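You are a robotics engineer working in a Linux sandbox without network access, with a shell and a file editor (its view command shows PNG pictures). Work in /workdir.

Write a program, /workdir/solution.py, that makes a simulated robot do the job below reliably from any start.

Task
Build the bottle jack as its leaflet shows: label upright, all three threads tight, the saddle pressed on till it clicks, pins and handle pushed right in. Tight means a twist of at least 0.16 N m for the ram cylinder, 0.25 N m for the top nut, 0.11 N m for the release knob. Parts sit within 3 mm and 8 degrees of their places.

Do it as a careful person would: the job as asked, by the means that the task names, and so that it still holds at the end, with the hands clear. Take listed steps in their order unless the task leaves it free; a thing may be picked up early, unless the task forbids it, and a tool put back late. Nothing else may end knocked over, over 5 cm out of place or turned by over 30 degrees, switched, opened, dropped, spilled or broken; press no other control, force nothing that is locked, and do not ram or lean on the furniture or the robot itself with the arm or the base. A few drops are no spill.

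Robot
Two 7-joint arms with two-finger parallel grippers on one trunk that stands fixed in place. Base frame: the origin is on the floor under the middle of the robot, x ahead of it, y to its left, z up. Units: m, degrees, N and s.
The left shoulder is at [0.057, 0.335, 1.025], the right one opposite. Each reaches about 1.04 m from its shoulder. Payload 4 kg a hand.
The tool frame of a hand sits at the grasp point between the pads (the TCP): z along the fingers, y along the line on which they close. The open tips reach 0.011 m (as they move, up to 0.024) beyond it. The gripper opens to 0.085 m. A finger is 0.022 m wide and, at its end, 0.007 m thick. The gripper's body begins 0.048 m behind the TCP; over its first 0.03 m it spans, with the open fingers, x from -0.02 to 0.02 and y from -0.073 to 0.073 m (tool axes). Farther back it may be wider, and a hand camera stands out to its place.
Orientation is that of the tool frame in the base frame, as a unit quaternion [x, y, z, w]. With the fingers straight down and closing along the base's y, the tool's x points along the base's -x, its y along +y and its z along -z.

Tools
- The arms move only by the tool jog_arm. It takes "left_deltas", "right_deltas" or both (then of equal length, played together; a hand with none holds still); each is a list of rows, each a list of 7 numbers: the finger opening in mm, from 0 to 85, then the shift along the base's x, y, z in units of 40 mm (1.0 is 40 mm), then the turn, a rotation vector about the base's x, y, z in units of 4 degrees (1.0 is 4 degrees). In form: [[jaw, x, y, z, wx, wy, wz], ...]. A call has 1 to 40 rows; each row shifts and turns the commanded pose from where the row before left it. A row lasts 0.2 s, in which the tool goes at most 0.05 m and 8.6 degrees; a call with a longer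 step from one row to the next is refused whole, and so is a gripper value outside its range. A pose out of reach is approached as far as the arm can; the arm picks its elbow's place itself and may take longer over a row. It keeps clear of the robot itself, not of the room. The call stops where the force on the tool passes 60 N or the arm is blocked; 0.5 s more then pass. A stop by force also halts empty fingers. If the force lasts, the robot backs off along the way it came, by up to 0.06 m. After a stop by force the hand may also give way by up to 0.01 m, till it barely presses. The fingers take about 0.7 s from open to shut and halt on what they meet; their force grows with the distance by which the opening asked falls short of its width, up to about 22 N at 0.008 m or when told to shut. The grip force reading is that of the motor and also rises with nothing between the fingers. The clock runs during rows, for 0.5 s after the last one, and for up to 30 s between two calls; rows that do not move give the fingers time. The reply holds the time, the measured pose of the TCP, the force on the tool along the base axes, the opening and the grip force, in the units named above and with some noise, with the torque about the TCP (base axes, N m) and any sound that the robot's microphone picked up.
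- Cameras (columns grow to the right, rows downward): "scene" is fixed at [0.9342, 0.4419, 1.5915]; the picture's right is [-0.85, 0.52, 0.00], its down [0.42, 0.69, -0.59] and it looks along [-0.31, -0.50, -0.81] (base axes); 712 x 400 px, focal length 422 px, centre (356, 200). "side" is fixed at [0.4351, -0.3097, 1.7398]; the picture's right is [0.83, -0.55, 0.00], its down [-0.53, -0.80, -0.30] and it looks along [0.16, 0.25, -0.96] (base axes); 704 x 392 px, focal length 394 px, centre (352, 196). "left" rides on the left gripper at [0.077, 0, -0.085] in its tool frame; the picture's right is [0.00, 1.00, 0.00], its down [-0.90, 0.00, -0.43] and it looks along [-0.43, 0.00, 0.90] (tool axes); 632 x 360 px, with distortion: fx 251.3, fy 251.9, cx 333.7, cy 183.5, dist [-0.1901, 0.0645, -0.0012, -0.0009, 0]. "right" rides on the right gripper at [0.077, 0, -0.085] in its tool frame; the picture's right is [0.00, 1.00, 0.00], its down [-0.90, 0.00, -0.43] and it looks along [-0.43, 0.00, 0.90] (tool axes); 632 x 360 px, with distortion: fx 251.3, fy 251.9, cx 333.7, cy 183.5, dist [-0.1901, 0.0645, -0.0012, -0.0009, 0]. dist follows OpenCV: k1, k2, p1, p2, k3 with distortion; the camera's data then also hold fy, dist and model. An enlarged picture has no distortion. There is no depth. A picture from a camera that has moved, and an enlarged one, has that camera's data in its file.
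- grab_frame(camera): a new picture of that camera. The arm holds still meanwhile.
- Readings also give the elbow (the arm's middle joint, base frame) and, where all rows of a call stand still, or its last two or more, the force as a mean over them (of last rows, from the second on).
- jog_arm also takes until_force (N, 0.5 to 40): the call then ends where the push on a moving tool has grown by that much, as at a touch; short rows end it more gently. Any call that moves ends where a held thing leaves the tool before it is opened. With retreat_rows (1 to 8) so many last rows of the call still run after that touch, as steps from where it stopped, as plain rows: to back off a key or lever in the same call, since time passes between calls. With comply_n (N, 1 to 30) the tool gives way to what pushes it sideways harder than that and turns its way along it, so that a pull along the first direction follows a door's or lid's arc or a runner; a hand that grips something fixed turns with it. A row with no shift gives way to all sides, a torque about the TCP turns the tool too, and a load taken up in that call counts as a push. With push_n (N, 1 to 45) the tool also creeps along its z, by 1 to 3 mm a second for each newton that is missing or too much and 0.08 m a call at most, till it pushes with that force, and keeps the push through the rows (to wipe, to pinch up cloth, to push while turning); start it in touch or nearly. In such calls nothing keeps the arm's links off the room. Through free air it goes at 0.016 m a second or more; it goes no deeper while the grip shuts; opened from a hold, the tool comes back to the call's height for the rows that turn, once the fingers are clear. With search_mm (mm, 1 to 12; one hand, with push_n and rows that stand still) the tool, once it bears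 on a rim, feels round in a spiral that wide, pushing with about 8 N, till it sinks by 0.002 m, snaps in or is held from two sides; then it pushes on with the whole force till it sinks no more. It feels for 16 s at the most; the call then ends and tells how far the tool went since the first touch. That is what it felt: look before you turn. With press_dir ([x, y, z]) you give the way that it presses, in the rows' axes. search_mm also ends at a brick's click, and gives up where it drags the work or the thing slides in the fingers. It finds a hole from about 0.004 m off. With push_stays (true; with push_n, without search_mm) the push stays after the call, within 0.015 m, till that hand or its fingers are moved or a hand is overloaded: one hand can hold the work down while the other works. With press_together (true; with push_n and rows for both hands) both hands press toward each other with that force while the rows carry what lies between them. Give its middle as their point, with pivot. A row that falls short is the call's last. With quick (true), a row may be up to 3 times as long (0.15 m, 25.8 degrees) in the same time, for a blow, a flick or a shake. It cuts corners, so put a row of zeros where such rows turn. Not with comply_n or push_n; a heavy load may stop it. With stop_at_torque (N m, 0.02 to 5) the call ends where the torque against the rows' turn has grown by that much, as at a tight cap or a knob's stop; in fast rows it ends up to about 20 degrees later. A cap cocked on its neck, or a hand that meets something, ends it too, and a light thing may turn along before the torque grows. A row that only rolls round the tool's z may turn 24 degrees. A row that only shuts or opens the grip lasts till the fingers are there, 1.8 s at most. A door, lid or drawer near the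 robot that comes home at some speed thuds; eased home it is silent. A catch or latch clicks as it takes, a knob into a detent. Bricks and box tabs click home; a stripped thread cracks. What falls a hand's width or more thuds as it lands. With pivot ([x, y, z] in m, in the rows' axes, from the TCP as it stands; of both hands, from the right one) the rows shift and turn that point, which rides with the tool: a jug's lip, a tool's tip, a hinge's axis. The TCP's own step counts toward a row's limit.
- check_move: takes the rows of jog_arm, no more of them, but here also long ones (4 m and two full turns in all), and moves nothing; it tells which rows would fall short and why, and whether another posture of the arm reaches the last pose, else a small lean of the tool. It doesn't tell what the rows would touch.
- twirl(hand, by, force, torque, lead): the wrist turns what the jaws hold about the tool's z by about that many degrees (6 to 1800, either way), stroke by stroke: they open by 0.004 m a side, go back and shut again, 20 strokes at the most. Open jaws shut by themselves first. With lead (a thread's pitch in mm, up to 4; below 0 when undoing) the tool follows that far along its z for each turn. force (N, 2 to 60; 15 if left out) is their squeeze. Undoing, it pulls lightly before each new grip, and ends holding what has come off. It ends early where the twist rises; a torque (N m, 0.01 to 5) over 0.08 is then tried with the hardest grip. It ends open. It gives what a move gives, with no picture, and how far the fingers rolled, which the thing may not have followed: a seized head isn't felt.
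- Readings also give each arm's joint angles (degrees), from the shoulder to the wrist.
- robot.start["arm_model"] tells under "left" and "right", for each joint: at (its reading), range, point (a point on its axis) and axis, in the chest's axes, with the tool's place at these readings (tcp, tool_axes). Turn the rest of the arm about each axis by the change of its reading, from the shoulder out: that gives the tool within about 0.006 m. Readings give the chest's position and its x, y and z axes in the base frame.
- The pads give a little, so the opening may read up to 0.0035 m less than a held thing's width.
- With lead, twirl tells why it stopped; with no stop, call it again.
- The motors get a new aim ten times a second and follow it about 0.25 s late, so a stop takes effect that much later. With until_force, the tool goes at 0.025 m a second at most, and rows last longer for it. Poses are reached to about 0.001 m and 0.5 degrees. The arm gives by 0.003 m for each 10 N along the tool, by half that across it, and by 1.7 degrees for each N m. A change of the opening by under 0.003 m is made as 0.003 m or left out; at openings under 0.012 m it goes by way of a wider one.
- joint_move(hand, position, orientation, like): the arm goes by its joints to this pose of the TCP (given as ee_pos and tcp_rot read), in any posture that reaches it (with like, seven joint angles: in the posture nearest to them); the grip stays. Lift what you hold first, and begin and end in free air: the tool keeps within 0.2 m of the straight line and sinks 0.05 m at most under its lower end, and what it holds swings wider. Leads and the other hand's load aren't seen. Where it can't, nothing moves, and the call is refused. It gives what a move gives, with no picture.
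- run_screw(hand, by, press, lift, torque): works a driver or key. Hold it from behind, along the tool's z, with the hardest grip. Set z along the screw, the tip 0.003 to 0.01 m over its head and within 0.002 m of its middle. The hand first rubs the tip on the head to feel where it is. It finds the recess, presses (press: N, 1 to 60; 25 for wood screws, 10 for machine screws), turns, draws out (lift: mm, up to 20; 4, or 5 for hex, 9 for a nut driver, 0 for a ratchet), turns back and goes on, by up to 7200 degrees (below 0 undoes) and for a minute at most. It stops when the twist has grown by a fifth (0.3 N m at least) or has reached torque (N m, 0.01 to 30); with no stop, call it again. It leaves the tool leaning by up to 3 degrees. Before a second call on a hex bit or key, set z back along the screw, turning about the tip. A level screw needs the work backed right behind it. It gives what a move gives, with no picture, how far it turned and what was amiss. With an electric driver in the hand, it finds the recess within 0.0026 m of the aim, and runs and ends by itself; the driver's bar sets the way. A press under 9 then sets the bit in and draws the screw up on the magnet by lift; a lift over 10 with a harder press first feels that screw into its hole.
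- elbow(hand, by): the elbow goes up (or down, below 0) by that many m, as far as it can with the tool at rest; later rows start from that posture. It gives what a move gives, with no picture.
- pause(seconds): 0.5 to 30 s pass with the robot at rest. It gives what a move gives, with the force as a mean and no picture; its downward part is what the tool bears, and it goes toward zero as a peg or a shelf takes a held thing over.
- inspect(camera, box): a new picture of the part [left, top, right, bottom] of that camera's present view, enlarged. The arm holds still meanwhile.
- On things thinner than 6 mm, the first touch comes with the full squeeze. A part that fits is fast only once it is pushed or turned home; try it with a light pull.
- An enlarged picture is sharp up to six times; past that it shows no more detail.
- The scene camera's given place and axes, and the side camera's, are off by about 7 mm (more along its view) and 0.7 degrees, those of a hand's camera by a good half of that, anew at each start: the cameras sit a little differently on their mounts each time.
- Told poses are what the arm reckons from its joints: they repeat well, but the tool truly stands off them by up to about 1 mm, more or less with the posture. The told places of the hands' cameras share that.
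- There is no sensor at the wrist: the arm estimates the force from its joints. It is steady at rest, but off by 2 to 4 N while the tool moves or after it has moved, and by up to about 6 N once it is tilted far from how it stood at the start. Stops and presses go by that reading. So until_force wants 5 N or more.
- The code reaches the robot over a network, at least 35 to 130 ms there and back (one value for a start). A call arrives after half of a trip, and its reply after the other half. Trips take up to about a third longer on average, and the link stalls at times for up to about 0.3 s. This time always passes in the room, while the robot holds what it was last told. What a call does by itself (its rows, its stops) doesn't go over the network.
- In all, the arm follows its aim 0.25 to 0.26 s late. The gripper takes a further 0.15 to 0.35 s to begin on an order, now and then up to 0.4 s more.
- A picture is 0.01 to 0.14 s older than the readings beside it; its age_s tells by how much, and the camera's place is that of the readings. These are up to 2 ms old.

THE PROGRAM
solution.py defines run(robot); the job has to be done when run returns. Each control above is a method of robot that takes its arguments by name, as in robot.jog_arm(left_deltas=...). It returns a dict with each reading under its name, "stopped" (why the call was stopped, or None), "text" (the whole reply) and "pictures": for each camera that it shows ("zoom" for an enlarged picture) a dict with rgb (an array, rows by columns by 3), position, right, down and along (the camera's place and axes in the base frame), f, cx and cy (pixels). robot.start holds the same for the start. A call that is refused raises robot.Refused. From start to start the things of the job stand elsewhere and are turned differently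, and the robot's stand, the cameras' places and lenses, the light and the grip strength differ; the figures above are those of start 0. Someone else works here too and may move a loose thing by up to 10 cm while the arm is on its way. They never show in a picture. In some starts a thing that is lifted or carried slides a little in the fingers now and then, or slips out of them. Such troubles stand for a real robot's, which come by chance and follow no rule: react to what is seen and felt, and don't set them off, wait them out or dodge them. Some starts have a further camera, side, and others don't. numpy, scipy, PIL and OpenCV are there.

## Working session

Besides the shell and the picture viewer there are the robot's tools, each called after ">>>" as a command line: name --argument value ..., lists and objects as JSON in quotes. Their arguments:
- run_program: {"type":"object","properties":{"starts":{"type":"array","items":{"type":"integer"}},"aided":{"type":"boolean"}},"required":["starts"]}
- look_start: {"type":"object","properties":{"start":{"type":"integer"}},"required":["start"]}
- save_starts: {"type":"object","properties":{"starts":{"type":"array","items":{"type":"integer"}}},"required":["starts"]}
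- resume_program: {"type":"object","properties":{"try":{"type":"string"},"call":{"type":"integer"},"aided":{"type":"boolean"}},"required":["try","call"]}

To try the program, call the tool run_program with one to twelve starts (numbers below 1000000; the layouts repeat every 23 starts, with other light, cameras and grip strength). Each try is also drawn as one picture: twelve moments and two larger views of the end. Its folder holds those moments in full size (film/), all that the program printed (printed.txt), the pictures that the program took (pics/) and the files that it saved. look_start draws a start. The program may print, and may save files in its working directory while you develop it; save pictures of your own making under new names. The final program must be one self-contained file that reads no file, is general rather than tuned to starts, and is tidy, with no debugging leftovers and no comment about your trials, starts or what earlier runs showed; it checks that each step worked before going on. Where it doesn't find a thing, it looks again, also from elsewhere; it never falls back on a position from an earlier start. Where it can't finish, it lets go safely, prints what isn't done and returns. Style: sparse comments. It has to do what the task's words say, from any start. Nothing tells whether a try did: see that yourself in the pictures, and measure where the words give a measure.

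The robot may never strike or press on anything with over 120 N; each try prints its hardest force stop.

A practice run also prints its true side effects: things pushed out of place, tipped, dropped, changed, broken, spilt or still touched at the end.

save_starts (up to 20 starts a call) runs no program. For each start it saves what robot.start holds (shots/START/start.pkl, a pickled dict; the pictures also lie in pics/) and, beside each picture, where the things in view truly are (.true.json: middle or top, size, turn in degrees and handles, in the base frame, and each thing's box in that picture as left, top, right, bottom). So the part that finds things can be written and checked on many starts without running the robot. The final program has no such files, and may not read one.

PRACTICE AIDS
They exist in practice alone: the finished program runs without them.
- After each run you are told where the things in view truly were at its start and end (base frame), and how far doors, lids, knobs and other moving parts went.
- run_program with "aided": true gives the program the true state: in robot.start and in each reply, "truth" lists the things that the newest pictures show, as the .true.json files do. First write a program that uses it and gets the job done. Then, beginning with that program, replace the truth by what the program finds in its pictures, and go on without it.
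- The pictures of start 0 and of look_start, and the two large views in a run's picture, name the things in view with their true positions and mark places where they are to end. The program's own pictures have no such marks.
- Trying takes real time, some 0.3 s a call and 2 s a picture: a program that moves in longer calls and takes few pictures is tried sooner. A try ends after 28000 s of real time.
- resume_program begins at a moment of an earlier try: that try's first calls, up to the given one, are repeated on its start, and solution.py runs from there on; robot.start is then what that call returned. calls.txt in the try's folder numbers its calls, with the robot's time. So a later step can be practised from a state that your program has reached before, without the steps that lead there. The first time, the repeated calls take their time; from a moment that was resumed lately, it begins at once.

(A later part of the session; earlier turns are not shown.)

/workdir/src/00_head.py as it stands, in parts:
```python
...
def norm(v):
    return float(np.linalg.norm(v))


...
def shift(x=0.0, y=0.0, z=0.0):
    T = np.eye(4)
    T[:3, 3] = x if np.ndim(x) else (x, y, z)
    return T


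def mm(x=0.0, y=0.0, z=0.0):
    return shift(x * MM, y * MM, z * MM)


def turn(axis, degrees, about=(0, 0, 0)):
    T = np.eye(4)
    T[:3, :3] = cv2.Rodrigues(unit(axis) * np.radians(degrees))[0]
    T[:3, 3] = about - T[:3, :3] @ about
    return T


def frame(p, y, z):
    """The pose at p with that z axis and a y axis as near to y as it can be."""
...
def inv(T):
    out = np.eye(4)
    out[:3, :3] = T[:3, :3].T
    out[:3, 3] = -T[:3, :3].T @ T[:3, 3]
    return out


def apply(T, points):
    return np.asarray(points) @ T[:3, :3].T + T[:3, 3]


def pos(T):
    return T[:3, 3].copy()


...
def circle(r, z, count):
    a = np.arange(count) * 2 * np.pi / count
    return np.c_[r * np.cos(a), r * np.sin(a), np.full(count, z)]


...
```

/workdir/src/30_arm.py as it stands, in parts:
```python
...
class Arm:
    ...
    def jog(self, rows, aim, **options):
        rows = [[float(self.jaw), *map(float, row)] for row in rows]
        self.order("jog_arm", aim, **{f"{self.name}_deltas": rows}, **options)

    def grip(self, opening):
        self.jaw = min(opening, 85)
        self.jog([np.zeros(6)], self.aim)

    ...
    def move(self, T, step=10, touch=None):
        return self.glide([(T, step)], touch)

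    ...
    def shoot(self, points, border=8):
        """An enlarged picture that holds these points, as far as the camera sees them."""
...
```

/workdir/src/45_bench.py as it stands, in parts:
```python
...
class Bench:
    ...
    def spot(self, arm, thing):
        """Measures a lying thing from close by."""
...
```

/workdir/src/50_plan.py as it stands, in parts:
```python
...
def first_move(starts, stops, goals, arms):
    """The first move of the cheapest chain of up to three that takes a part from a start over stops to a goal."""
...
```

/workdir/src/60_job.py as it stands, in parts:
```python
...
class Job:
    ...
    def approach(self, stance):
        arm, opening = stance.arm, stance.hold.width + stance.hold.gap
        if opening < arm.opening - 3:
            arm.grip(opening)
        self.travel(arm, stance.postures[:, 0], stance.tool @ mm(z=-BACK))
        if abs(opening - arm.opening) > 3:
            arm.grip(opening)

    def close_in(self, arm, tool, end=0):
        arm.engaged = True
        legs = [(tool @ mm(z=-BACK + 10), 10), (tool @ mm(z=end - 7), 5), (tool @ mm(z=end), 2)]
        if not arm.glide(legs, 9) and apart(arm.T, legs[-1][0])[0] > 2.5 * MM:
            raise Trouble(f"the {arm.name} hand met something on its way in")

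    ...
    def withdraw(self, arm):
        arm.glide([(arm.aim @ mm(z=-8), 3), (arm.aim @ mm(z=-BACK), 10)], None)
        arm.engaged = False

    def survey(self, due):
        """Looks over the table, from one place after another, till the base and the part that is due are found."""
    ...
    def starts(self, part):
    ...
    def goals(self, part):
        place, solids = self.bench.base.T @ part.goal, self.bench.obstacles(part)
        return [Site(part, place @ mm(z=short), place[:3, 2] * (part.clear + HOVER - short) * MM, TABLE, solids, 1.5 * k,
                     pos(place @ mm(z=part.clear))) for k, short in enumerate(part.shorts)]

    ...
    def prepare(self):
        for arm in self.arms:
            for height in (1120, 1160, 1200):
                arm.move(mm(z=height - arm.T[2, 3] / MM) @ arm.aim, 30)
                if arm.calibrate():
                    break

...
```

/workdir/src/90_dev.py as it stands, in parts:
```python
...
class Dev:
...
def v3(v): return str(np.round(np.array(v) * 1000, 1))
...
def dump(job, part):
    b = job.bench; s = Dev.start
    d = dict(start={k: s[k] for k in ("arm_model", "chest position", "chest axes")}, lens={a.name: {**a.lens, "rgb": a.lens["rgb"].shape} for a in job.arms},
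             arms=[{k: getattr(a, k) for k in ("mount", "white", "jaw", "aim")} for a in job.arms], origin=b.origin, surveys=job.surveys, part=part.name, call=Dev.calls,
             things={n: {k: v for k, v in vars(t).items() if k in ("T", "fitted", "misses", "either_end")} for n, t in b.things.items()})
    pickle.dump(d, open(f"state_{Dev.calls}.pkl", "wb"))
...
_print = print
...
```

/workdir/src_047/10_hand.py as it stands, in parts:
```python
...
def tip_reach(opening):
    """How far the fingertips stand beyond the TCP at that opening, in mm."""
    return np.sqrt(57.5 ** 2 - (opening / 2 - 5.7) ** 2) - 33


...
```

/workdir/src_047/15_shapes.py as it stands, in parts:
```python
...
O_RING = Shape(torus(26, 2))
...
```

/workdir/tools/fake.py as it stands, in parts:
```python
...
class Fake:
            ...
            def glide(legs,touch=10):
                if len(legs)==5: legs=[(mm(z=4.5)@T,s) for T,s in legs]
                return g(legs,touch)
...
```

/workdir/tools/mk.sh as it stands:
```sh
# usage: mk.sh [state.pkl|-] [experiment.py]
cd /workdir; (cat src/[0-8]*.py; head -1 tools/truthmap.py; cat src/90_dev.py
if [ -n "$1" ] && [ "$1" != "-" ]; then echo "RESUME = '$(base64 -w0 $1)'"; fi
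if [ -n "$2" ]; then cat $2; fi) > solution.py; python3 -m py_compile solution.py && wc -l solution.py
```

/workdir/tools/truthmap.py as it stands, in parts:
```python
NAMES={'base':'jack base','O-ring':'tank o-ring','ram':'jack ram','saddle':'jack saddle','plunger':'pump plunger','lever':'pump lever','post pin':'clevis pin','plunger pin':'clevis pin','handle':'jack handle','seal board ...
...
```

View /tmp/m.png

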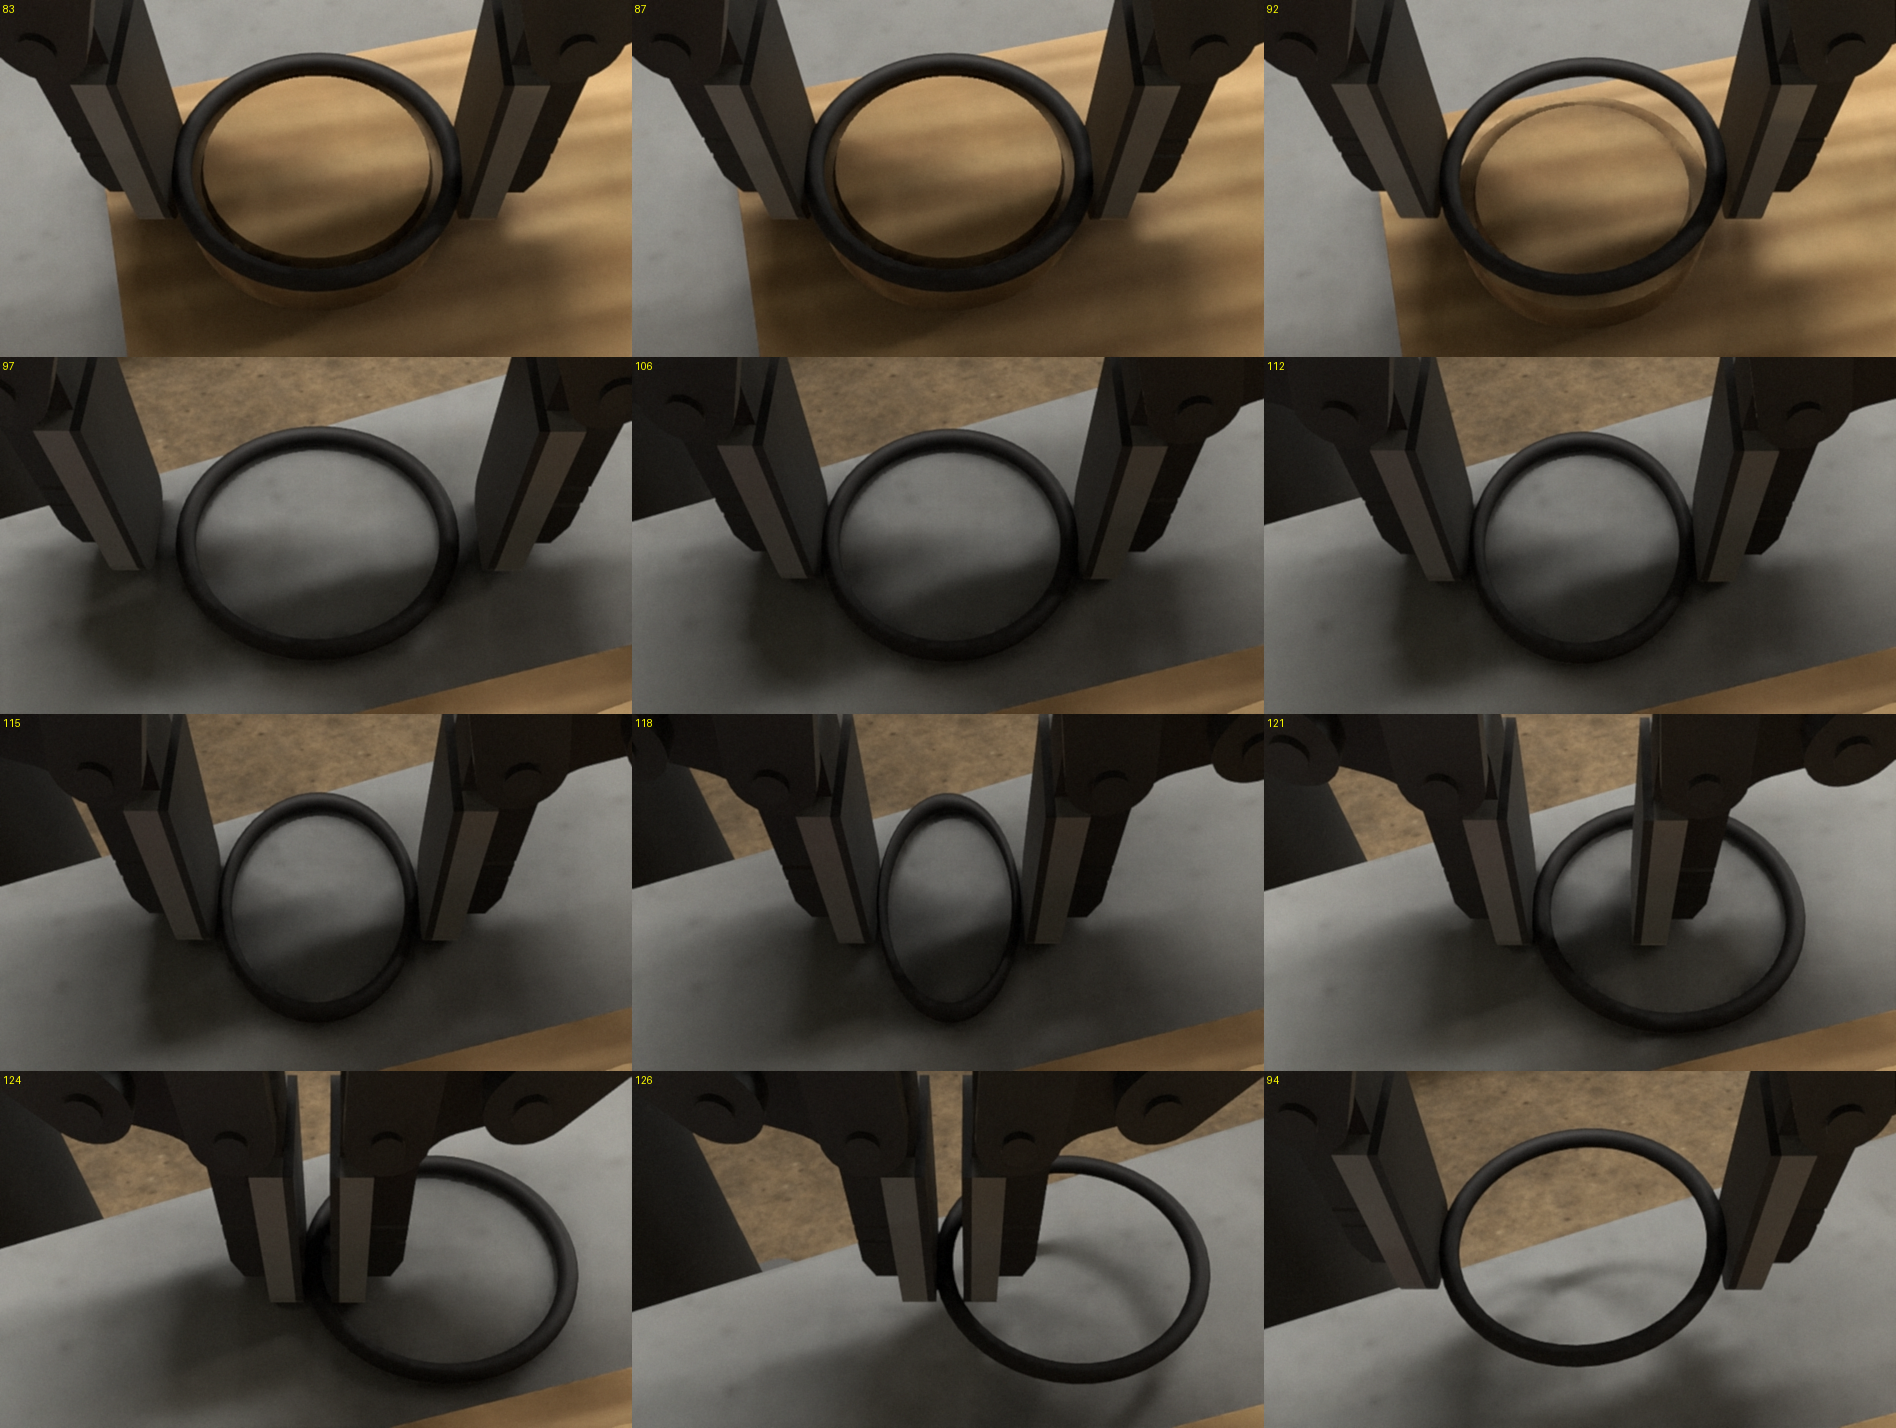

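```bash
cd /workdir && grep -h -A2 squeeze runs/048_start4/log.txt runs/048_start11/log.txt | grep -E "squeeze|load" | sed -E 's/F \[.*//; s/\[[^]]*\] e\[/e[/' | cut -c1-110 | paste - - | head -30
cat > exp/r3.py <<'E'
def tr(part):
    ts = [t for t in Dev.now if t["name"] == NAMES[part.name]]
    return np.array(ts[0]["centre"]) * 1000 if ts else np.zeros(3)
def snap(arm, part):
    arm.shoot(apply(arm.T @ mm(z=12), circle(0.04, 0, 12)), 14); return tr(part)
def EXPERIMENT(job):
    b = job.bench; job.prepare(); job.survey(b.parts[0])
    for name, asks in (("O-ring", (55.0, 55.4, 55.7, 56.0, 56.3, 56.6)), ("wiper ring", (32.3, 32.7, 33.0, 33.3, 33.6, 33.9))):
        part = b.things[name]; res = {a: "" for a in asks}
        m = first_move(job.starts(part), [], job.goals(part), job.arms); arm, st = m.pick.arm, m.pick
        job.approach(st); b.spot(arm, part); tool = part.T @ inv(m.start.T) @ st.tool
        job.close_in(arm, tool); home = snap(arm, part)
        for k, ask in enumerate(asks * 6):
            arm.grip(ask); o = f"{arm.opening:.1f}/{arm.squeeze}"; z0 = arm.T[2, 3]
            arm.move(mm(z=12) @ tool, (1.5, 4, 12)[k // 6 % 3]); arm.move(mm(z=12) @ tool, 4)
            s1 = (arm.T[2, 3] - z0) * 1000 - (snap(arm, part)[2] - home[2]); s2 = s1
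            if s1 < 9:
                arm.glide([(mm(z=z) @ tool, 12) for z in (24, 12) * 3], None); arm.move(mm(z=12) @ tool, 4)
                s2 = (arm.T[2, 3] - z0) * 1000 - (snap(arm, part)[2] - home[2])
            res[ask] += f" {o}:" + ("x" if s1 >= 9 else f"{s1:.0f}>" + ("x" if s2 >= 9 else f"{s2:.0f}"))
            if s2 < 9: arm.move(mm(z=s2 + 0.5) @ tool, 3)
            arm.grip(st.hold.width + 9); arm.move(tool, 3)
            if norm(snap(arm, part) - home) > 3.5: _print("off seat", tr(part) - home); break
        job.withdraw(arm)
        for a in asks: _print(a, res[a])
E
sh tools/mk.sh - exp/r3.py
```

```text
  75    80   squeeze [(54.2, 56.0, 3.6)] 	  77    82   load O-ring False s0.03/0.17x14 slid [0. 0. 0.] e[ 0.1 -0.6 28.7] y-77 t0
  82    89   squeeze [(54.7, 56.0, 1.7)] 	  84    91   load O-ring True s0.86/0.86x1 slid [0.2 0.  1. ] e[-0.5 -0.   0.5] y-77 t0
  91   101   load O-ring False s0.04/0.35x14 slid [0. 0. 0.] e[-0.1  2.5 26.2] y-76 t4	 101   120   squeeze [(31.7, 33.2, 4.5)] 
 103   122   load wiper ring False s0.02/0.16x14 slid [0. 0. 0.] e[-0.5  0.8 29.2] y-77 t0	 111   137   squeeze [(32.2, 32.8, 1.9)] 
 113   139   load wiper ring False s0.03/0.2x14 slid [0. 0. 0.] e[ 0.2 -0.5 29.3] y-76 t0	 118   146   squeeze [(32.7, 33.2, 0.0)] 
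 120   148   load wiper ring False s0.04/0.2x14 slid [0. 0. 0.] e[ 1.2 -0.3 29.2] y-75 t0	 130   168   squeeze [(31.7, 32.8, 4.2)] 
 132   170   load wiper ring True s0.27/0.89x2 slid [-3.2 -0.   9.8] e[ 2.3 -2.6 -4.5] y-75 t0	 151   215   load wiper ring True s0.89/0.89x1 slid [-0.  -0.   0.1] e[ 1.6 -2.  -4.8] y-76 t0
 159   228   squeeze [(32.2, 32.8, 1.2)] 	 161   230   load wiper ring False s0.03/0.15x14 slid [0. 0. 0.] e[ 0.3  1.2 28.4] y-82 t0
 172   252   squeeze [(32.7, 33.2, 2.0)] 	 174   254   load wiper ring False s0.03/0.18x14 slid [0. 0. 0.] e[ 0.5  0.8 29. ] y-78 t0
 179   262   squeeze [(31.7, 32.8, 4.2)] 	 181   265   load wiper ring False s0.02/0.19x14 slid [0. 0. 0.] e[-0.2 -3.  28.8] y-81 t0
 186   271   squeeze [(32.2, 32.8, 1.0)] 	 188   274   load wiper ring True s0.74/0.81x2 slid [-0.3  0.   2.3] e[-0.5 -0.3  0.3] y-82 t1
 194   284   load wiper ring True s0.82/0.82x1 slid [-0.  0.  0.] e[-0.4 -0.2  0.2] y-82 t1	 202   297   squeeze [(32.7, 32.8, 0.5)] 
 204   300   load wiper ring True s0.54/0.84x2 slid [-0.9  0.   4.5] e[-0.6 -0.2 -0.1] y-82 t0	 211   311   load wiper ring True s0.83/0.83x1 slid [-0. -0.  0.] e[ 0.3 -0.9  0.3] y-82 t0
 219   324   squeeze [(31.7, 32.8, 2.2)] 	 221   326   load wiper ring False s0.03/0.21x14 slid [0. 0. 0.] e[ 0.9 -1.6 28. ] y-84 t6
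 226   333   squeeze [(32.2, 33.2, 1.3)] 	 228   336   load wiper ring True s0.21/0.81x2 slid [ 2.9 -0.   5.1] e[-0.4  0.1  0.5] y-94 t11
 235   347   load wiper ring False s0.12/0.21x14 slid [0. 0. 0.] e[-132.   194.2   38.5] y-63 t125	  85    83   squeeze [(54.2, 55.9, 4.0)] 
  88    86   load O-ring True s0.06/0.87x2 slid [ 0.1  0.1 19.5] e[-1.   0.4 -0.1] y-93 t0	 108   120   squeeze [(54.7, 55.9, 2.1)] 
 110   122   load O-ring True s0.23/0.84x2 slid [-0.9  0.   5.9] e[ 0.8  0.9 -1.6] y-93 t0	 119   141   load O-ring False s0.07/0.34x14 slid [0. 0. 0.] e[ 1.   1.9 21.8] y-93 t0
 129   160   squeeze [(31.7, 33.1, 14.9)] 	 132   163   load wiper ring True s0.49/0.84x2 slid [-0.8 -0.   4.7] e[ 0.4  0.9 -0.6] y-93 t0
 152   202   squeeze [(32.2, 33.1, 2.1)] 	 154   205   load wiper ring False s0.04/0.14x14 slid [0. 0. 0.] e[ 0.2  0.9 28.7] y-93 t2
 169   238   squeeze [(32.7, 33.1, 2.0)] 	 171   240   load wiper ring False s0.05/0.16x14 slid [0. 0. 0.] e[-0.1 -0.7 29.3] y-93 t3
 184   268   squeeze [(31.7, 33.1, 15.0)] 	 187   272   load wiper ring False s0.02/0.2x14 slid [0. 0. 0.] e[ 0.2  0.  29.2] y-93 t3
 192   279   squeeze [(32.2, 33.1, 2.0)] 	 194   281   load wiper ring True s0.59/0.8x2 slid [-1.9 -0.1  4.8] e[ 0.6  1.2 -2.5] y-93 t4
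 213   329   load wiper ring True s0.8/0.8x1 slid [0.1 0.  0.1] e[ 0.1  1.4 -2.5] y-92 t4	 221   342   squeeze [(32.7, 33.1, 1.6)] 
 223   344   load wiper ring True s0.52/0.81x2 slid [-1.6 -0.   4.3] e[ 0.1  1.6 -1.8] y-93 t6	 242   394   load wiper ring True s0.81/0.81x1 slid [-0.  0.  0.] e[ 0.3  1.4 -2.3] y-93 t6
 250   407   squeeze [(31.7, 33.1, 4.4)] 	 253   410   load wiper ring True s0.65/0.82x2 slid [-0.5 -0.   3.3] e[ 0.2 -0.2 -0.7] y-94 t6
2053 solution.py
```

>>> run_program --starts '[4,8,11]' --aided true

```text
start 4: the program ran to its end; ended at 404 s after 389 calls; force stops 0; side effects: none; picture: runs/050_start4/film.png
truly, at the start (base frame, m): tank o-ring middle [0.453, 0.137, 0.769], turned -78.0 degrees; oil tank middle [0.712, 0.039, 0.79], turned 175.0 degrees; jack ram middle [0.53, 0.253, 0.82], turned -78.0 degrees; wiper ring middle [0.444, 0.232, 0.769], turned -78.0 degrees; pump plunger middle [0.646, -0.254, 0.786], turned -96.0 degrees; pump lever middle [0.581, -0.282, 0.771], turned -96.0 degrees; clevis pin middle [0.524, -0.246, 0.775], turned -96.0 degrees; clevis pin middle [0.519, -0.304, 0.775], turned -96.0 degrees; jack handle middle [0.595, -0.38, 0.778], turned -6.0 degrees; ram cylinder middle [0.404, -0.051, 0.756], turned -177.0 degrees; top nut middle [0.4, 0.038, 0.753], turned -19.0 degrees; jack saddle middle [0.705, -0.261, 0.758], turned -96.0 degrees; release knob middle [0.685, -0.128, 0.753], turned 163.0 degrees; jack parts board middle [0.533, 0.2, 0.755], turned -78.0 degrees; jack base middle [0.589, -0.04, 0.788], turned -90.0 degrees; paste tin middle [0.559, 0.426, 0.749], turned -90.0 degrees
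truly, at the end (base frame, m): tank o-ring middle [0.452, 0.136, 0.769], turned -78.0 degrees; oil tank middle [0.712, 0.039, 0.79], turned 175.0 degrees; jack ram middle [0.53, 0.253, 0.82], turned -78.0 degrees; wiper ring middle [0.445, 0.232, 0.769], turned -78.0 degrees; pump plunger middle [0.646, -0.254, 0.786], turned -96.0 degrees; pump lever middle [0.581, -0.282, 0.771], turned -96.0 degrees; clevis pin middle [0.524, -0.246, 0.775], turned -96.0 degrees; clevis pin middle [0.519, -0.304, 0.775], turned -96.0 degrees; jack handle middle [0.595, -0.38, 0.778], turned -6.0 degrees; ram cylinder middle [0.404, -0.051, 0.756], turned -177.0 degrees; top nut middle [0.4, 0.038, 0.753], turned -19.0 degrees; jack saddle middle [0.705, -0.261, 0.758], turned -96.0 degrees; release knob middle [0.685, -0.128, 0.753], turned 163.0 degrees; jack parts board middle [0.533, 0.2, 0.755], turned -78.0 degrees; o-ring carton middle [0.459, 0.426, 0.75], turned -4.0 degrees; paste tin middle [0.559, 0.426, 0.749], turned -90.0 degrees
55.0  55.6/0.4:-1>-0 55.6/0.1:4>4 55.6/0.2:7>7 55.6/2.4:6>x 55.6/2.7:x 55.6/2.2:4>4
55.4  55.6/0.3:0>0 55.6/0.1:5>5 55.6/0.0:8>8 55.6/0.0:8>8 56.0/0.2:x 55.6/0.9:0>-0
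55.7  55.6/0.0:2>2 55.6/0.0:6>7 55.6/0.1:x 55.6/0.1:8>8 56.0/1.3:x 55.6/0.7:1>1
56.0  56.4/0.1:x 56.8/0.1:x 56.8/0.1:x 56.8/0.3:x 56.0/0.5:x 56.4/0.7:x
56.3  56.4/0.0:x 56.8/0.0:x 56.8/0.1:x 56.8/0.0:x 56.8/0.3:x 56.4/0.4:x
56.6  56.4/0.0:x 56.8/0.1:x 56.8/0.0:x 56.8/0.4:x 56.8/0.5:x 56.4/0.2:x
Traceback (most recent call last):
  File "solution.py", line 2026, in run
    try: (EXPERIMENT or Job.run)(make(robot))
         ~~~~~~~~~~~~~~~~~~~~~~~^^^^^^^^^^^^^
  File "solution.py", line 2040, in EXPERIMENT
    job.close_in(arm, tool); home = snap(arm, part)
                                    ~~~~^^^^^^^^^^^
  File "solution.py", line 2033, in snap
    arm.shoot(apply(arm.T @ mm(z=12), circle(0.04, 0, 12)), 14); return tr(part)
                                                                        ~~^^^^^^
  File "solution.py", line 2030, in tr
    ts = [t for t in Dev.now if t["name"] == NAMES[part.name]]
                                             ~~~~~^^^^^^^^^^^
KeyError: 'wiper ring'

done 0 calls 389 clock 404 real 402

start 8: the program ran to its end; ended at 373 s after 360 calls; force stops 0; side effects: none; picture: runs/050_start8/film.png
truly, at the start (base frame, m): tank o-ring middle [0.465, 0.191, 0.769], turned -96.0 degrees; oil tank middle [0.696, -0.006, 0.79], turned -179.0 degrees; jack ram middle [0.575, 0.276, 0.82], turned -96.0 degrees; wiper ring middle [0.487, 0.284, 0.769], turned -96.0 degrees; pump plunger middle [0.6, -0.177, 0.786], turned -88.0 degrees; pump lever middle [0.407, -0.05, 0.753], turned -65.0 degrees; clevis pin middle [0.479, -0.185, 0.775], turned -88.0 degrees; clevis pin middle [0.481, -0.243, 0.775], turned -88.0 degrees; jack handle middle [0.566, -0.309, 0.778], turned 2.0 degrees; ram cylinder middle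 [0.647, 0.382, 0.756], turned -12.0 degrees; top nut middle [0.557, 0.185, 0.771], turned -96.0 degrees; jack saddle middle [0.623, -0.107, 0.75], turned -88.0 degrees; release knob middle [0.68, -0.077, 0.753], turned -46.0 degrees; jack parts board middle [0.564, -0.244, 0.759], turned -88.0 degrees; jack base middle [0.589, 0.01, 0.788], turned -90.0 degrees; paste tin middle [0.559, 0.476, 0.749], turned -90.0 degrees
truly, at the end (base frame, m): tank o-ring middle [0.464, 0.191, 0.769], turned -100.0 degrees; oil tank middle [0.696, -0.006, 0.79], turned -179.0 degrees; jack ram middle [0.575, 0.276, 0.82], turned -96.0 degrees; wiper ring middle [0.487, 0.284, 0.769], turned -96.0 degrees; pump plunger middle [0.6, -0.177, 0.786], turned -88.0 degrees; pump lever middle [0.407, -0.05, 0.753], turned -65.0 degrees; clevis pin middle [0.479, -0.185, 0.775], turned -88.0 degrees; clevis pin middle [0.481, -0.243, 0.775], turned -88.0 degrees; jack handle middle [0.566, -0.309, 0.778], turned 2.0 degrees; ram cylinder middle [0.647, 0.382, 0.756], turned -12.0 degrees; top nut middle [0.557, 0.185, 0.771], turned -96.0 degrees; jack saddle middle [0.623, -0.107, 0.75], turned -88.0 degrees; release knob middle [0.68, -0.077, 0.753], turned -46.0 degrees; jack parts board middle [0.561, 0.225, 0.755], turned -96.0 degrees; o-ring carton middle [0.459, 0.476, 0.75], turned -4.0 degrees; paste tin middle [0.559, 0.476, 0.749], turned -90.0 degrees
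55.0  56.1/1.8:x 56.1/1.9:3>x 56.1/2.1:4>x 56.1/1.5:x 56.1/1.5:2>x 56.1/2.1:2>x
55.4  56.1/1.8:x 56.1/2.2:x 56.1/2.0:x 56.1/2.0:x 56.1/1.7:x 56.1/2.0:4>x
55.7  56.4/0.0:x 56.4/0.1:x 56.4/0.1:x 56.4/0.1:x 56.4/0.1:x 56.1/0.1:x
56.0  56.4/0.0:x 56.4/0.1:x 56.4/0.2:x 56.4/0.0:x 56.4/0.0:x 56.4/0.1:x
56.3  56.4/0.0:x 56.4/0.3:x 56.4/0.1:x 56.4/0.0:x 56.4/0.0:x 56.4/0.1:x
56.6  56.4/0.0:x 57.3/0.0:x 57.3/0.2:x 57.3/0.0:x 57.3/0.1:x 57.3/0.1:x
Traceback (most recent call last):
  File "solution.py", line 2026, in run
    try: (EXPERIMENT or Job.run)(make(robot))
         ~~~~~~~~~~~~~~~~~~~~~~~^^^^^^^^^^^^^
  File "solution.py", line 2040, in EXPERIMENT
    job.close_in(arm, tool); home = snap(arm, part)
                                    ~~~~^^^^^^^^^^^
  File "solution.py", line 2033, in snap
    arm.shoot(apply(arm.T @ mm(z=12), circle(0.04, 0, 12)), 14); return tr(part)
                                                                        ~~^^^^^^
  File "solution.py", line 2030, in tr
    ts = [t for t in Dev.now if t["name"] == NAMES[part.name]]
                                             ~~~~~^^^^^^^^^^^
KeyError: 'wiper ring'

done 0 calls 360 clock 373 real 323

start 11: the program ran to its end; ended at 393 s after 377 calls; force stops 0; side effects: none; picture: runs/050_start11/film.png
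truly, at the start (base frame, m): tank o-ring middle [0.487, 0.054, 0.769], turned -93.0 degrees; oil tank middle [0.657, 0.282, 0.79], turned -170.0 degrees; jack ram middle [0.592, 0.146, 0.82], turned -93.0 degrees; wiper ring middle [0.505, 0.148, 0.769], turned -93.0 degrees; pump plunger middle [0.611, -0.296, 0.786], turned -85.0 degrees; pump lever middle [0.553, -0.336, 0.771], turned -85.0 degrees; clevis pin middle [0.491, -0.311, 0.775], turned -85.0 degrees; clevis pin middle [0.496, -0.369, 0.775], turned -85.0 degrees; jack handle middle [0.586, -0.429, 0.778], turned 5.0 degrees; ram cylinder middle [0.762, -0.132, 0.756], turned 113.0 degrees; top nut middle [0.478, -0.072, 0.753], turned -84.0 degrees; jack saddle middle [0.671, -0.29, 0.758], turned -85.0 degrees; release knob middle [0.438, -0.184, 0.753], turned 152.0 degrees; jack parts board middle [0.582, 0.094, 0.755], turned -93.0 degrees; jack parts board middle [0.58, -0.365, 0.759], turned -85.0 degrees; jack base middle [0.639, -0.09, 0.788], turned -90.0 degrees
truly, at the end (base frame, m): tank o-ring middle [0.488, 0.055, 0.769], turned -99.0 degrees; oil tank middle [0.657, 0.282, 0.79], turned -170.0 degrees; jack ram middle [0.592, 0.145, 0.82], turned -93.0 degrees; wiper ring middle [0.504, 0.148, 0.769], turned -93.0 degrees; pump plunger middle [0.611, -0.296, 0.786], turned -85.0 degrees; pump lever middle [0.553, -0.336, 0.771], turned -85.0 degrees; clevis pin middle [0.491, -0.311, 0.775], turned -85.0 degrees; clevis pin middle [0.496, -0.369, 0.775], turned -85.0 degrees; jack handle middle [0.586, -0.429, 0.778], turned 5.0 degrees; ram cylinder middle [0.762, -0.132, 0.756], turned 113.0 degrees; top nut middle [0.478, -0.072, 0.753], turned -84.0 degrees; jack saddle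 middle [0.671, -0.29, 0.758], turned -85.0 degrees; release knob middle [0.438, -0.184, 0.753], turned 152.0 degrees; jack parts board middle [0.581, 0.094, 0.755], turned -93.0 degrees; o-ring carton middle [0.509, 0.376, 0.75], turned -4.0 degrees; paste tin middle [0.609, 0.376, 0.749], turned -90.0 degrees
truly, parts that move: seal kit box left front ear turns from 90 (shut) to 0 (open) degrees: -0 at the start, -0 to -0 on the way, -0 at the end
55.0  55.9/2.3:4>4 55.9/1.6:x 55.9/2.3:x 55.9/1.8:x 55.7/1.4:x 55.7/1.7:x
55.4  55.9/1.1:3>3 55.9/0.1:7>7 55.9/2.1:x 55.9/0.2:x 55.7/14.4:x 55.9/0.1:x
55.7  55.9/0.7:-0>-0 55.9/0.1:7>8 55.9/0.0:x 55.9/0.2:x 56.4/0.1:x 55.9/0.4:x
56.0  55.9/0.1:1>1 55.9/0.0:x 55.9/0.0:x 55.9/0.1:x 56.4/0.2:x 55.9/0.1:x
56.3  55.9/0.0:2>2 55.9/0.0:x 55.9/0.2:x 55.9/0.0:x 56.4/0.2:x 57.1/0.7:x
56.6  57.1/0.1:x 57.1/0.0:x 57.1/0.1:x 57.1/0.1:x 58.1/0.1:x 56.9/0.2:x
Traceback (most recent call last):
  File "solution.py", line 2026, in run
    try: (EXPERIMENT or Job.run)(make(robot))
         ~~~~~~~~~~~~~~~~~~~~~~~^^^^^^^^^^^^^
  File "solution.py", line 2040, in EXPERIMENT
    job.close_in(arm, tool); home = snap(arm, part)
                                    ~~~~^^^^^^^^^^^
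  File "solution.py", line 2033, in snap
    arm.shoot(apply(arm.T @ mm(z=12), circle(0.04, 0, 12)), 14); return tr(part)
                                                                        ~~^^^^^^
  File "solution.py", line 2030, in tr
    ts = [t for t in Dev.now if t["name"] == NAMES[part.name]]
                                             ~~~~~^^^^^^^^^^^
KeyError: 'wiper ring'

done 0 calls 377 clock 393 real 380
```

```bash
cd /workdir && head -1 tools/truthmap.py; cat > exp/r4.py <<'E'
def tr(part):
    ts = [t for t in Dev.now if t["name"] == NAMES.get(part.name, part.name)]
    return np.r_[np.array(ts[0]["centre"]) * 1000, ts[0]["tilt"]] if ts else np.zeros(4)
def snap(arm, part, c):
    arm.shoot(apply(shift(c), circle(0.04 if part.shape is O_RING else 0.03, 0, 12)), 14); return tr(part)
def EXPERIMENT(job):
    b = job.bench; job.prepare(); job.survey(b.parts[0])
    for name, wall, outer in (("O-ring", 6.4, 28), ("wiper ring", 10, 16.7)):
        part = b.things[name]
        m = first_move(job.starts(part), [], job.goals(part), job.arms); arm, st = m.pick.arm, m.pick
        job.approach(st); b.spot(arm, part); dump(job, part)
        F = frame(pos(part.T), st.tool[:3, 1] * (1, 1, 0), Z); c = pos(F); home = snap(arm, part, c); res = []
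        for theta, mode in ((13, 0), (13, 1), (0, 0), (0, 1), (22, 0), (22, 1), (13, 0), (13, 1), (7, 0), (7, 1)):
            tool = F @ mm(0, outer - wall / 2, 3 - wall / 2 * np.sin(np.radians(theta))) @ turn(X, -theta) @ turn(Y, 180) @ mm(z=-tip_reach(wall))
            arm.grip(wall + 7); arm.move(mm(z=8) @ tool, 5)
            if mode: 
                arm.move(mm(z=1.5) @ tool, 1.5); arm.jog([np.zeros(6)] * 5, None, push_n=4)
            else: arm.move(mm(z=-4) @ tool, 1, 5)
            z0 = (arm.T[2, 3] - tool[2, 3]) * 1000; f0 = arm.force[2]
            arm.grip(0); o = arm.opening; f1 = arm.force; k = Dev.calls + 1; snap(arm, part, c)
            arm.move(mm(z=12) @ tool, 2); t = snap(arm, part, c + Z * 0.012) - home
            _print(k, name[:2], theta, mode, f"z{z0:.1f} f{f0} o{o:.1f}>{arm.opening:.1f}", f1, t)
            if t[2] > 3: arm.move(mm(z=1) @ tool, 2, 6)
            arm.grip(wall + 7); arm.move(mm(z=12) @ tool, 4)
            if norm((snap(arm, part, c) - home)[:3]) > 3.5: _print("off seat", tr(part) - home); break
        job.withdraw(arm)
E
sh tools/mk.sh - exp/r4.py
```

```text
NAMES={'base':'jack base','O-ring':'tank o-ring','ram':'jack ram','saddle':'jack saddle','plunger':'pump plunger','lever':'pump lever','post pin':'clevis pin','plunger pin':'clevis pin','handle':'jack handle','seal board':'jack parts board','pump board':'jack parts board'}
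2054 solution.py
```

>>> run_program --starts '[8]' --aided true

```text
start 8: the program ran to its end; ended at 239 s after 210 calls; force stops 0; side effects: none; picture: runs/051_start8/film.png
truly, at the start (base frame, m): tank o-ring middle [0.465, 0.191, 0.769], turned -96.0 degrees; oil tank middle [0.696, -0.006, 0.79], turned -179.0 degrees; jack ram middle [0.575, 0.276, 0.82], turned -96.0 degrees; wiper ring middle [0.487, 0.284, 0.769], turned -96.0 degrees; pump plunger middle [0.6, -0.177, 0.786], turned -88.0 degrees; pump lever middle [0.407, -0.05, 0.753], turned -65.0 degrees; clevis pin middle [0.479, -0.185, 0.775], turned -88.0 degrees; clevis pin middle [0.481, -0.243, 0.775], turned -88.0 degrees; jack handle middle [0.566, -0.309, 0.778], turned 2.0 degrees; ram cylinder middle [0.647, 0.382, 0.756], turned -12.0 degrees; top nut middle [0.557, 0.185, 0.771], turned -96.0 degrees; jack saddle middle [0.623, -0.107, 0.75], turned -88.0 degrees; release knob middle [0.68, -0.077, 0.753], turned -46.0 degrees; jack parts board middle [0.564, -0.244, 0.759], turned -88.0 degrees; jack base middle [0.589, 0.01, 0.788], turned -90.0 degrees; paste tin middle [0.559, 0.476, 0.749], turned -90.0 degrees
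truly, at the end (base frame, m): tank o-ring middle [0.466, 0.192, 0.769], turned -96.0 degrees; oil tank middle [0.696, -0.006, 0.79], turned -179.0 degrees; jack ram middle [0.575, 0.276, 0.82], turned -97.0 degrees; wiper ring middle [0.481, 0.268, 0.766], turned -149.0 degrees; pump plunger middle [0.6, -0.177, 0.786], turned -88.0 degrees; pump lever middle [0.407, -0.05, 0.753], turned -65.0 degrees; clevis pin middle [0.479, -0.185, 0.775], turned -88.0 degrees; clevis pin middle [0.481, -0.243, 0.775], turned -88.0 degrees; jack handle middle [0.566, -0.309, 0.778], turned 2.0 degrees; ram cylinder middle [0.647, 0.382, 0.756], turned -12.0 degrees; top nut middle [0.557, 0.186, 0.771], turned -97.0 degrees; jack saddle middle [0.623, -0.107, 0.75], turned -88.0 degrees; release knob middle [0.68, -0.077, 0.753], turned -46.0 degrees; jack parts board middle [0.562, 0.225, 0.755], turned -97.0 degrees; o-ring carton middle [0.459, 0.476, 0.75], turned -4.0 degrees; paste tin middle [0.559, 0.476, 0.749], turned -90.0 degrees
90 O- 13 0 z-2.4 f1.4 o0.0>0.0 [-0.9  0.4  4.7] [0. 2. 0. 0.]
101 O- 13 1 z-2.5 f0.8 o0.0>0.0 [-0.9 -1.7  4.7] [0. 2. 0. 0.]
111 O- 0 0 z-1.1 f1.3 o0.0>0.0 [-0.5 -0.3  3.1] [0. 0. 0. 0.]
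122 O- 0 1 z-0.8 f1.2 o0.0>0.0 [-1.5 -0.5  2. ] [ 0. -1.  0.  0.]
132 O- 22 0 z-3.0 f1.4 o0.0>0.0 [-1.3 -0.2  0.6] [1. 0. 0. 0.]
143 O- 22 1 z-1.7 f1.8 o6.0>0.0 [ 0.  -1.6  2.7] [1. 2. 0. 0.]
153 O- 13 0 z-2.5 f1.5 o0.0>0.0 [0.2 0.  4.6] [1. 2. 0. 0.]
164 O- 13 1 z-2.2 f3.3 o0.0>0.0 [-1.6 -0.6  6.9] [1. 2. 0. 0.]
174 O- 7 0 z-1.8 f2.5 o0.0>0.0 [-0.4 -0.3  4.5] [1. 2. 0. 0.]
185 O- 7 1 z-1.7 f-0.2 o0.0>0.0 [0.6 0.2 2.4] [1. 1. 0. 0.]
203 wi 13 0 z-2.7 f4.9 o8.7>0.0 [-2.5 -2.7  7.2] [ -6. -11.   7.  20.]
off seat [ -7. -16.  -3.  26.]
done 0 calls 210 clock 239 real 240
```

```bash
cd /workdir && export OMP_NUM_THREADS=1 OPENBLAS_NUM_THREADS=1; python3 tools/rec.py 051_start8 90 111 143 145 203 205; sed -n 84,92p runs/051_start8/calls.txt | cut -c1-250; ls runs/051_start8
```

```text
84 108.3 s inspect
85 108.4 s inspect
86 110.2 s jog_arm
87 112.3 s jog_arm
88 115.6 s jog_arm
89 117.0 s jog_arm
90 117.0 s inspect
91 119.2 s jog_arm
92 119.2 s inspect
calls.txt
film
film.png
log.txt
pics
printed.txt
rec.pkl
solution.py
state_14.pkl
state_197.pkl
state_84.pkl
```

View /tmp/m.png

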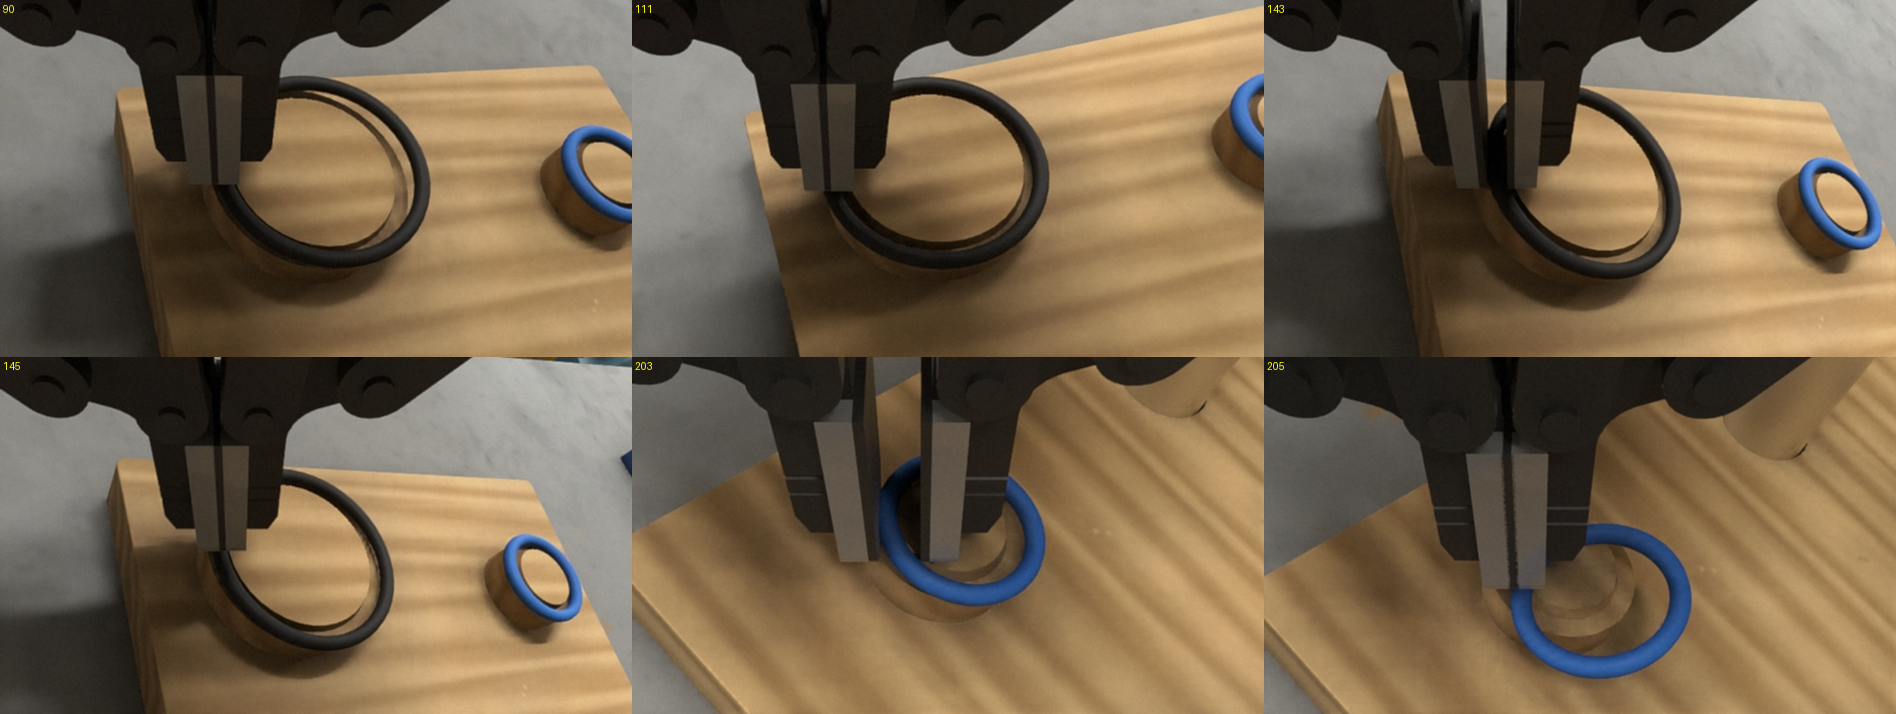

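```bash
cd /workdir && cat > exp/r5.py <<'E'
def tr(part):
    ts = [t for t in Dev.now if t["name"] == NAMES.get(part.name, part.name)]
    return np.r_[np.array(ts[0]["centre"]) * 1000, ts[0]["tilt"]] if ts else np.zeros(4)
def snap(arm, part, c):
    arm.shoot(apply(shift(c), circle(0.036 if part.shape is O_RING else 0.025, 0, 12)), 10); return tr(part)
def EXPERIMENT(job):
    b = job.bench; part = b.things["O-ring"]; arm = job.arms[0]
    F = frame(pos(part.T), arm.T[:3, 1] * (1, 1, 0), Z); c = pos(F); home = snap(arm, part, c)
    def show(tag): t = snap(arm, part, c) - home; _print(Dev.calls, tag, f"o{arm.opening:.1f} g{arm.squeeze}", arm.force, v3(apply(inv(F), pos(arm.T @ mm(z=tip_reach(56))))), t, arm.stop[:30])
    tool = F @ mm(z=-6) @ turn(Y, 180) @ mm(z=-tip_reach(56))
    arm.move(tool, 4); show("in"); arm.grip(46); show("shut")
    for z in (1, 2, 3, 4, 5): arm.move(mm(z=z) @ tool, 1); show(f"up {z}")
    arm.grip(64); arm.move(tool, 2); show("open")
    arm.grip(46); arm.move(mm(z=2) @ tool, 1); show("up 2")
    for x, z in ((2, 2.5), (4, 3), (6, 3.5), (8, 4)): arm.move(mm(z=z) @ tool @ mm(x), 1); show(f"side {x}")
    arm.grip(64); show("open")
E
sh tools/mk.sh runs/051_start8/state_84.pkl exp/r5.py
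```

```text
2045 solution.py
```

>>> resume_program --try "051_start8" --call 84 --aided true

```text
start 8: the program ran to its end; ended at 135 s after 31 calls; force stops 0; side effects: none; picture: runs/052_start8/film.png
truly, at the start (base frame, m): tank o-ring middle [0.465, 0.191, 0.769], turned -96.0 degrees; oil tank middle [0.696, -0.006, 0.79], turned -179.0 degrees; jack ram middle [0.575, 0.276, 0.82], turned -96.0 degrees; wiper ring middle [0.487, 0.284, 0.769], turned -96.0 degrees; pump plunger middle [0.6, -0.177, 0.786], turned -88.0 degrees; pump lever middle [0.407, -0.05, 0.753], turned -65.0 degrees; clevis pin middle [0.479, -0.185, 0.775], turned -88.0 degrees; clevis pin middle [0.481, -0.243, 0.775], turned -88.0 degrees; jack handle middle [0.566, -0.309, 0.778], turned 2.0 degrees; ram cylinder middle [0.647, 0.382, 0.756], turned -12.0 degrees; top nut middle [0.557, 0.185, 0.771], turned -96.0 degrees; jack saddle middle [0.623, -0.107, 0.75], turned -88.0 degrees; release knob middle [0.68, -0.077, 0.753], turned -46.0 degrees; jack parts board middle [0.564, -0.244, 0.759], turned -88.0 degrees; jack base middle [0.589, 0.01, 0.788], turned -90.0 degrees; paste tin middle [0.559, 0.476, 0.749], turned -90.0 degrees
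truly, at the end (base frame, m): tank o-ring middle [0.465, 0.191, 0.769], turned -111.0 degrees; oil tank middle [0.696, -0.006, 0.79], turned -179.0 degrees; jack ram middle [0.575, 0.276, 0.82], turned -96.0 degrees; wiper ring middle [0.488, 0.284, 0.769], turned -97.0 degrees; pump plunger middle [0.6, -0.177, 0.786], turned -88.0 degrees; pump lever middle [0.407, -0.05, 0.753], turned -65.0 degrees; clevis pin middle [0.479, -0.185, 0.775], turned -88.0 degrees; clevis pin middle [0.481, -0.243, 0.775], turned -88.0 degrees; jack handle middle [0.566, -0.309, 0.778], turned 2.0 degrees; ram cylinder middle [0.647, 0.382, 0.756], turned -12.0 degrees; top nut middle [0.557, 0.185, 0.771], turned -96.0 degrees; jack saddle middle [0.623, -0.107, 0.75], turned -88.0 degrees; release knob middle [0.68, -0.077, 0.753], turned -46.0 degrees; jack parts board middle [0.562, 0.225, 0.755], turned -96.0 degrees; jack base middle [0.589, 0.01, 0.788], turned -90.0 degrees; o-ring carton middle [0.459, 0.476, 0.75], turned -4.0 degrees
87 in o67.2 g0.1 [0.3 0.6 0.8] [-0.   0.1 -6.2] [0. 0. 0. 0.] 
89 shut o56.1 g33.0 [0.3 0.5 1. ] [-0.   0.1 -6.2] [ 0. -1.  0.  0.] 
91 up 1 o54.9 g27.0 [-0.4  1.  -0.8] [ 0.2  0.2 -5.5] [0. 0. 0. 0.] 
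93 up 2 o56.1 g39.7 [-1.1  0.9 -0.9] [-0.2  0.3 -4.4] [ 0. -1.  0.  0.] 
95 up 3 o55.2 g39.6 [ 0.1  0.1 -1.3] [-0.6  0.2 -3.2] [ 0. -1.  0.  0.] 
97 up 4 o46.5 g0.5 [-0.8 -1.4  1.6] [-1.4  0.3  0.7] [-1.  0.  2.  0.] stopped in row 2 (left hand): 
99 up 5 o46.8 g0.7 [ 0.1 -1.7  4.1] [-1.4 -0.1  0.7] [-1.  0.  2.  0.] 
102 open o64.5 g0.0 [-0.2 -1.7  1.3] [-0.7  0.4 -6.5] [-1.  0.  0.  0.] 
105 up 2 o53.7 g38.5 [ 0.4 -0.5 -1.2] [-0.1  0.1 -4.6] [-1.  0.  0.  0.] 
107 side 2 o55.2 g40.3 [-1.2 -0.1 -0.7] [-2.5  0.  -3.7] [ 1. -1.  0.  0.] 
109 side 4 o55.5 g40.1 [-3.8  1.  -0.3] [-3.3 -0.4 -3.4] [ 1. -1.  0.  0.] 
111 side 6 o46.8 g0.7 [-0.8 -0.3  0.9] [-9.4 -0.5  1.6] [1. 0. 2. 0.] stopped in row 3 (left hand): 
113 side 8 o47.1 g1.3 [ 0.4 -1.1  7.1] [-8.7 -0.2  0.8] [1. 0. 2. 0.] 
115 open o63.9 g0.0 [ 0.1 -0.9  1.1] [-8.3 -0.2  0.8] [0. 0. 0. 0.] 
done 0 calls 115 clock 134 real 106
```

```bash
cd /workdir && export OMP_NUM_THREADS=1 OPENBLAS_NUM_THREADS=1; python3 tools/rec.py 052_start8 89 91 95 97 99 105 109 111 113
```

```text
count 16 15
```

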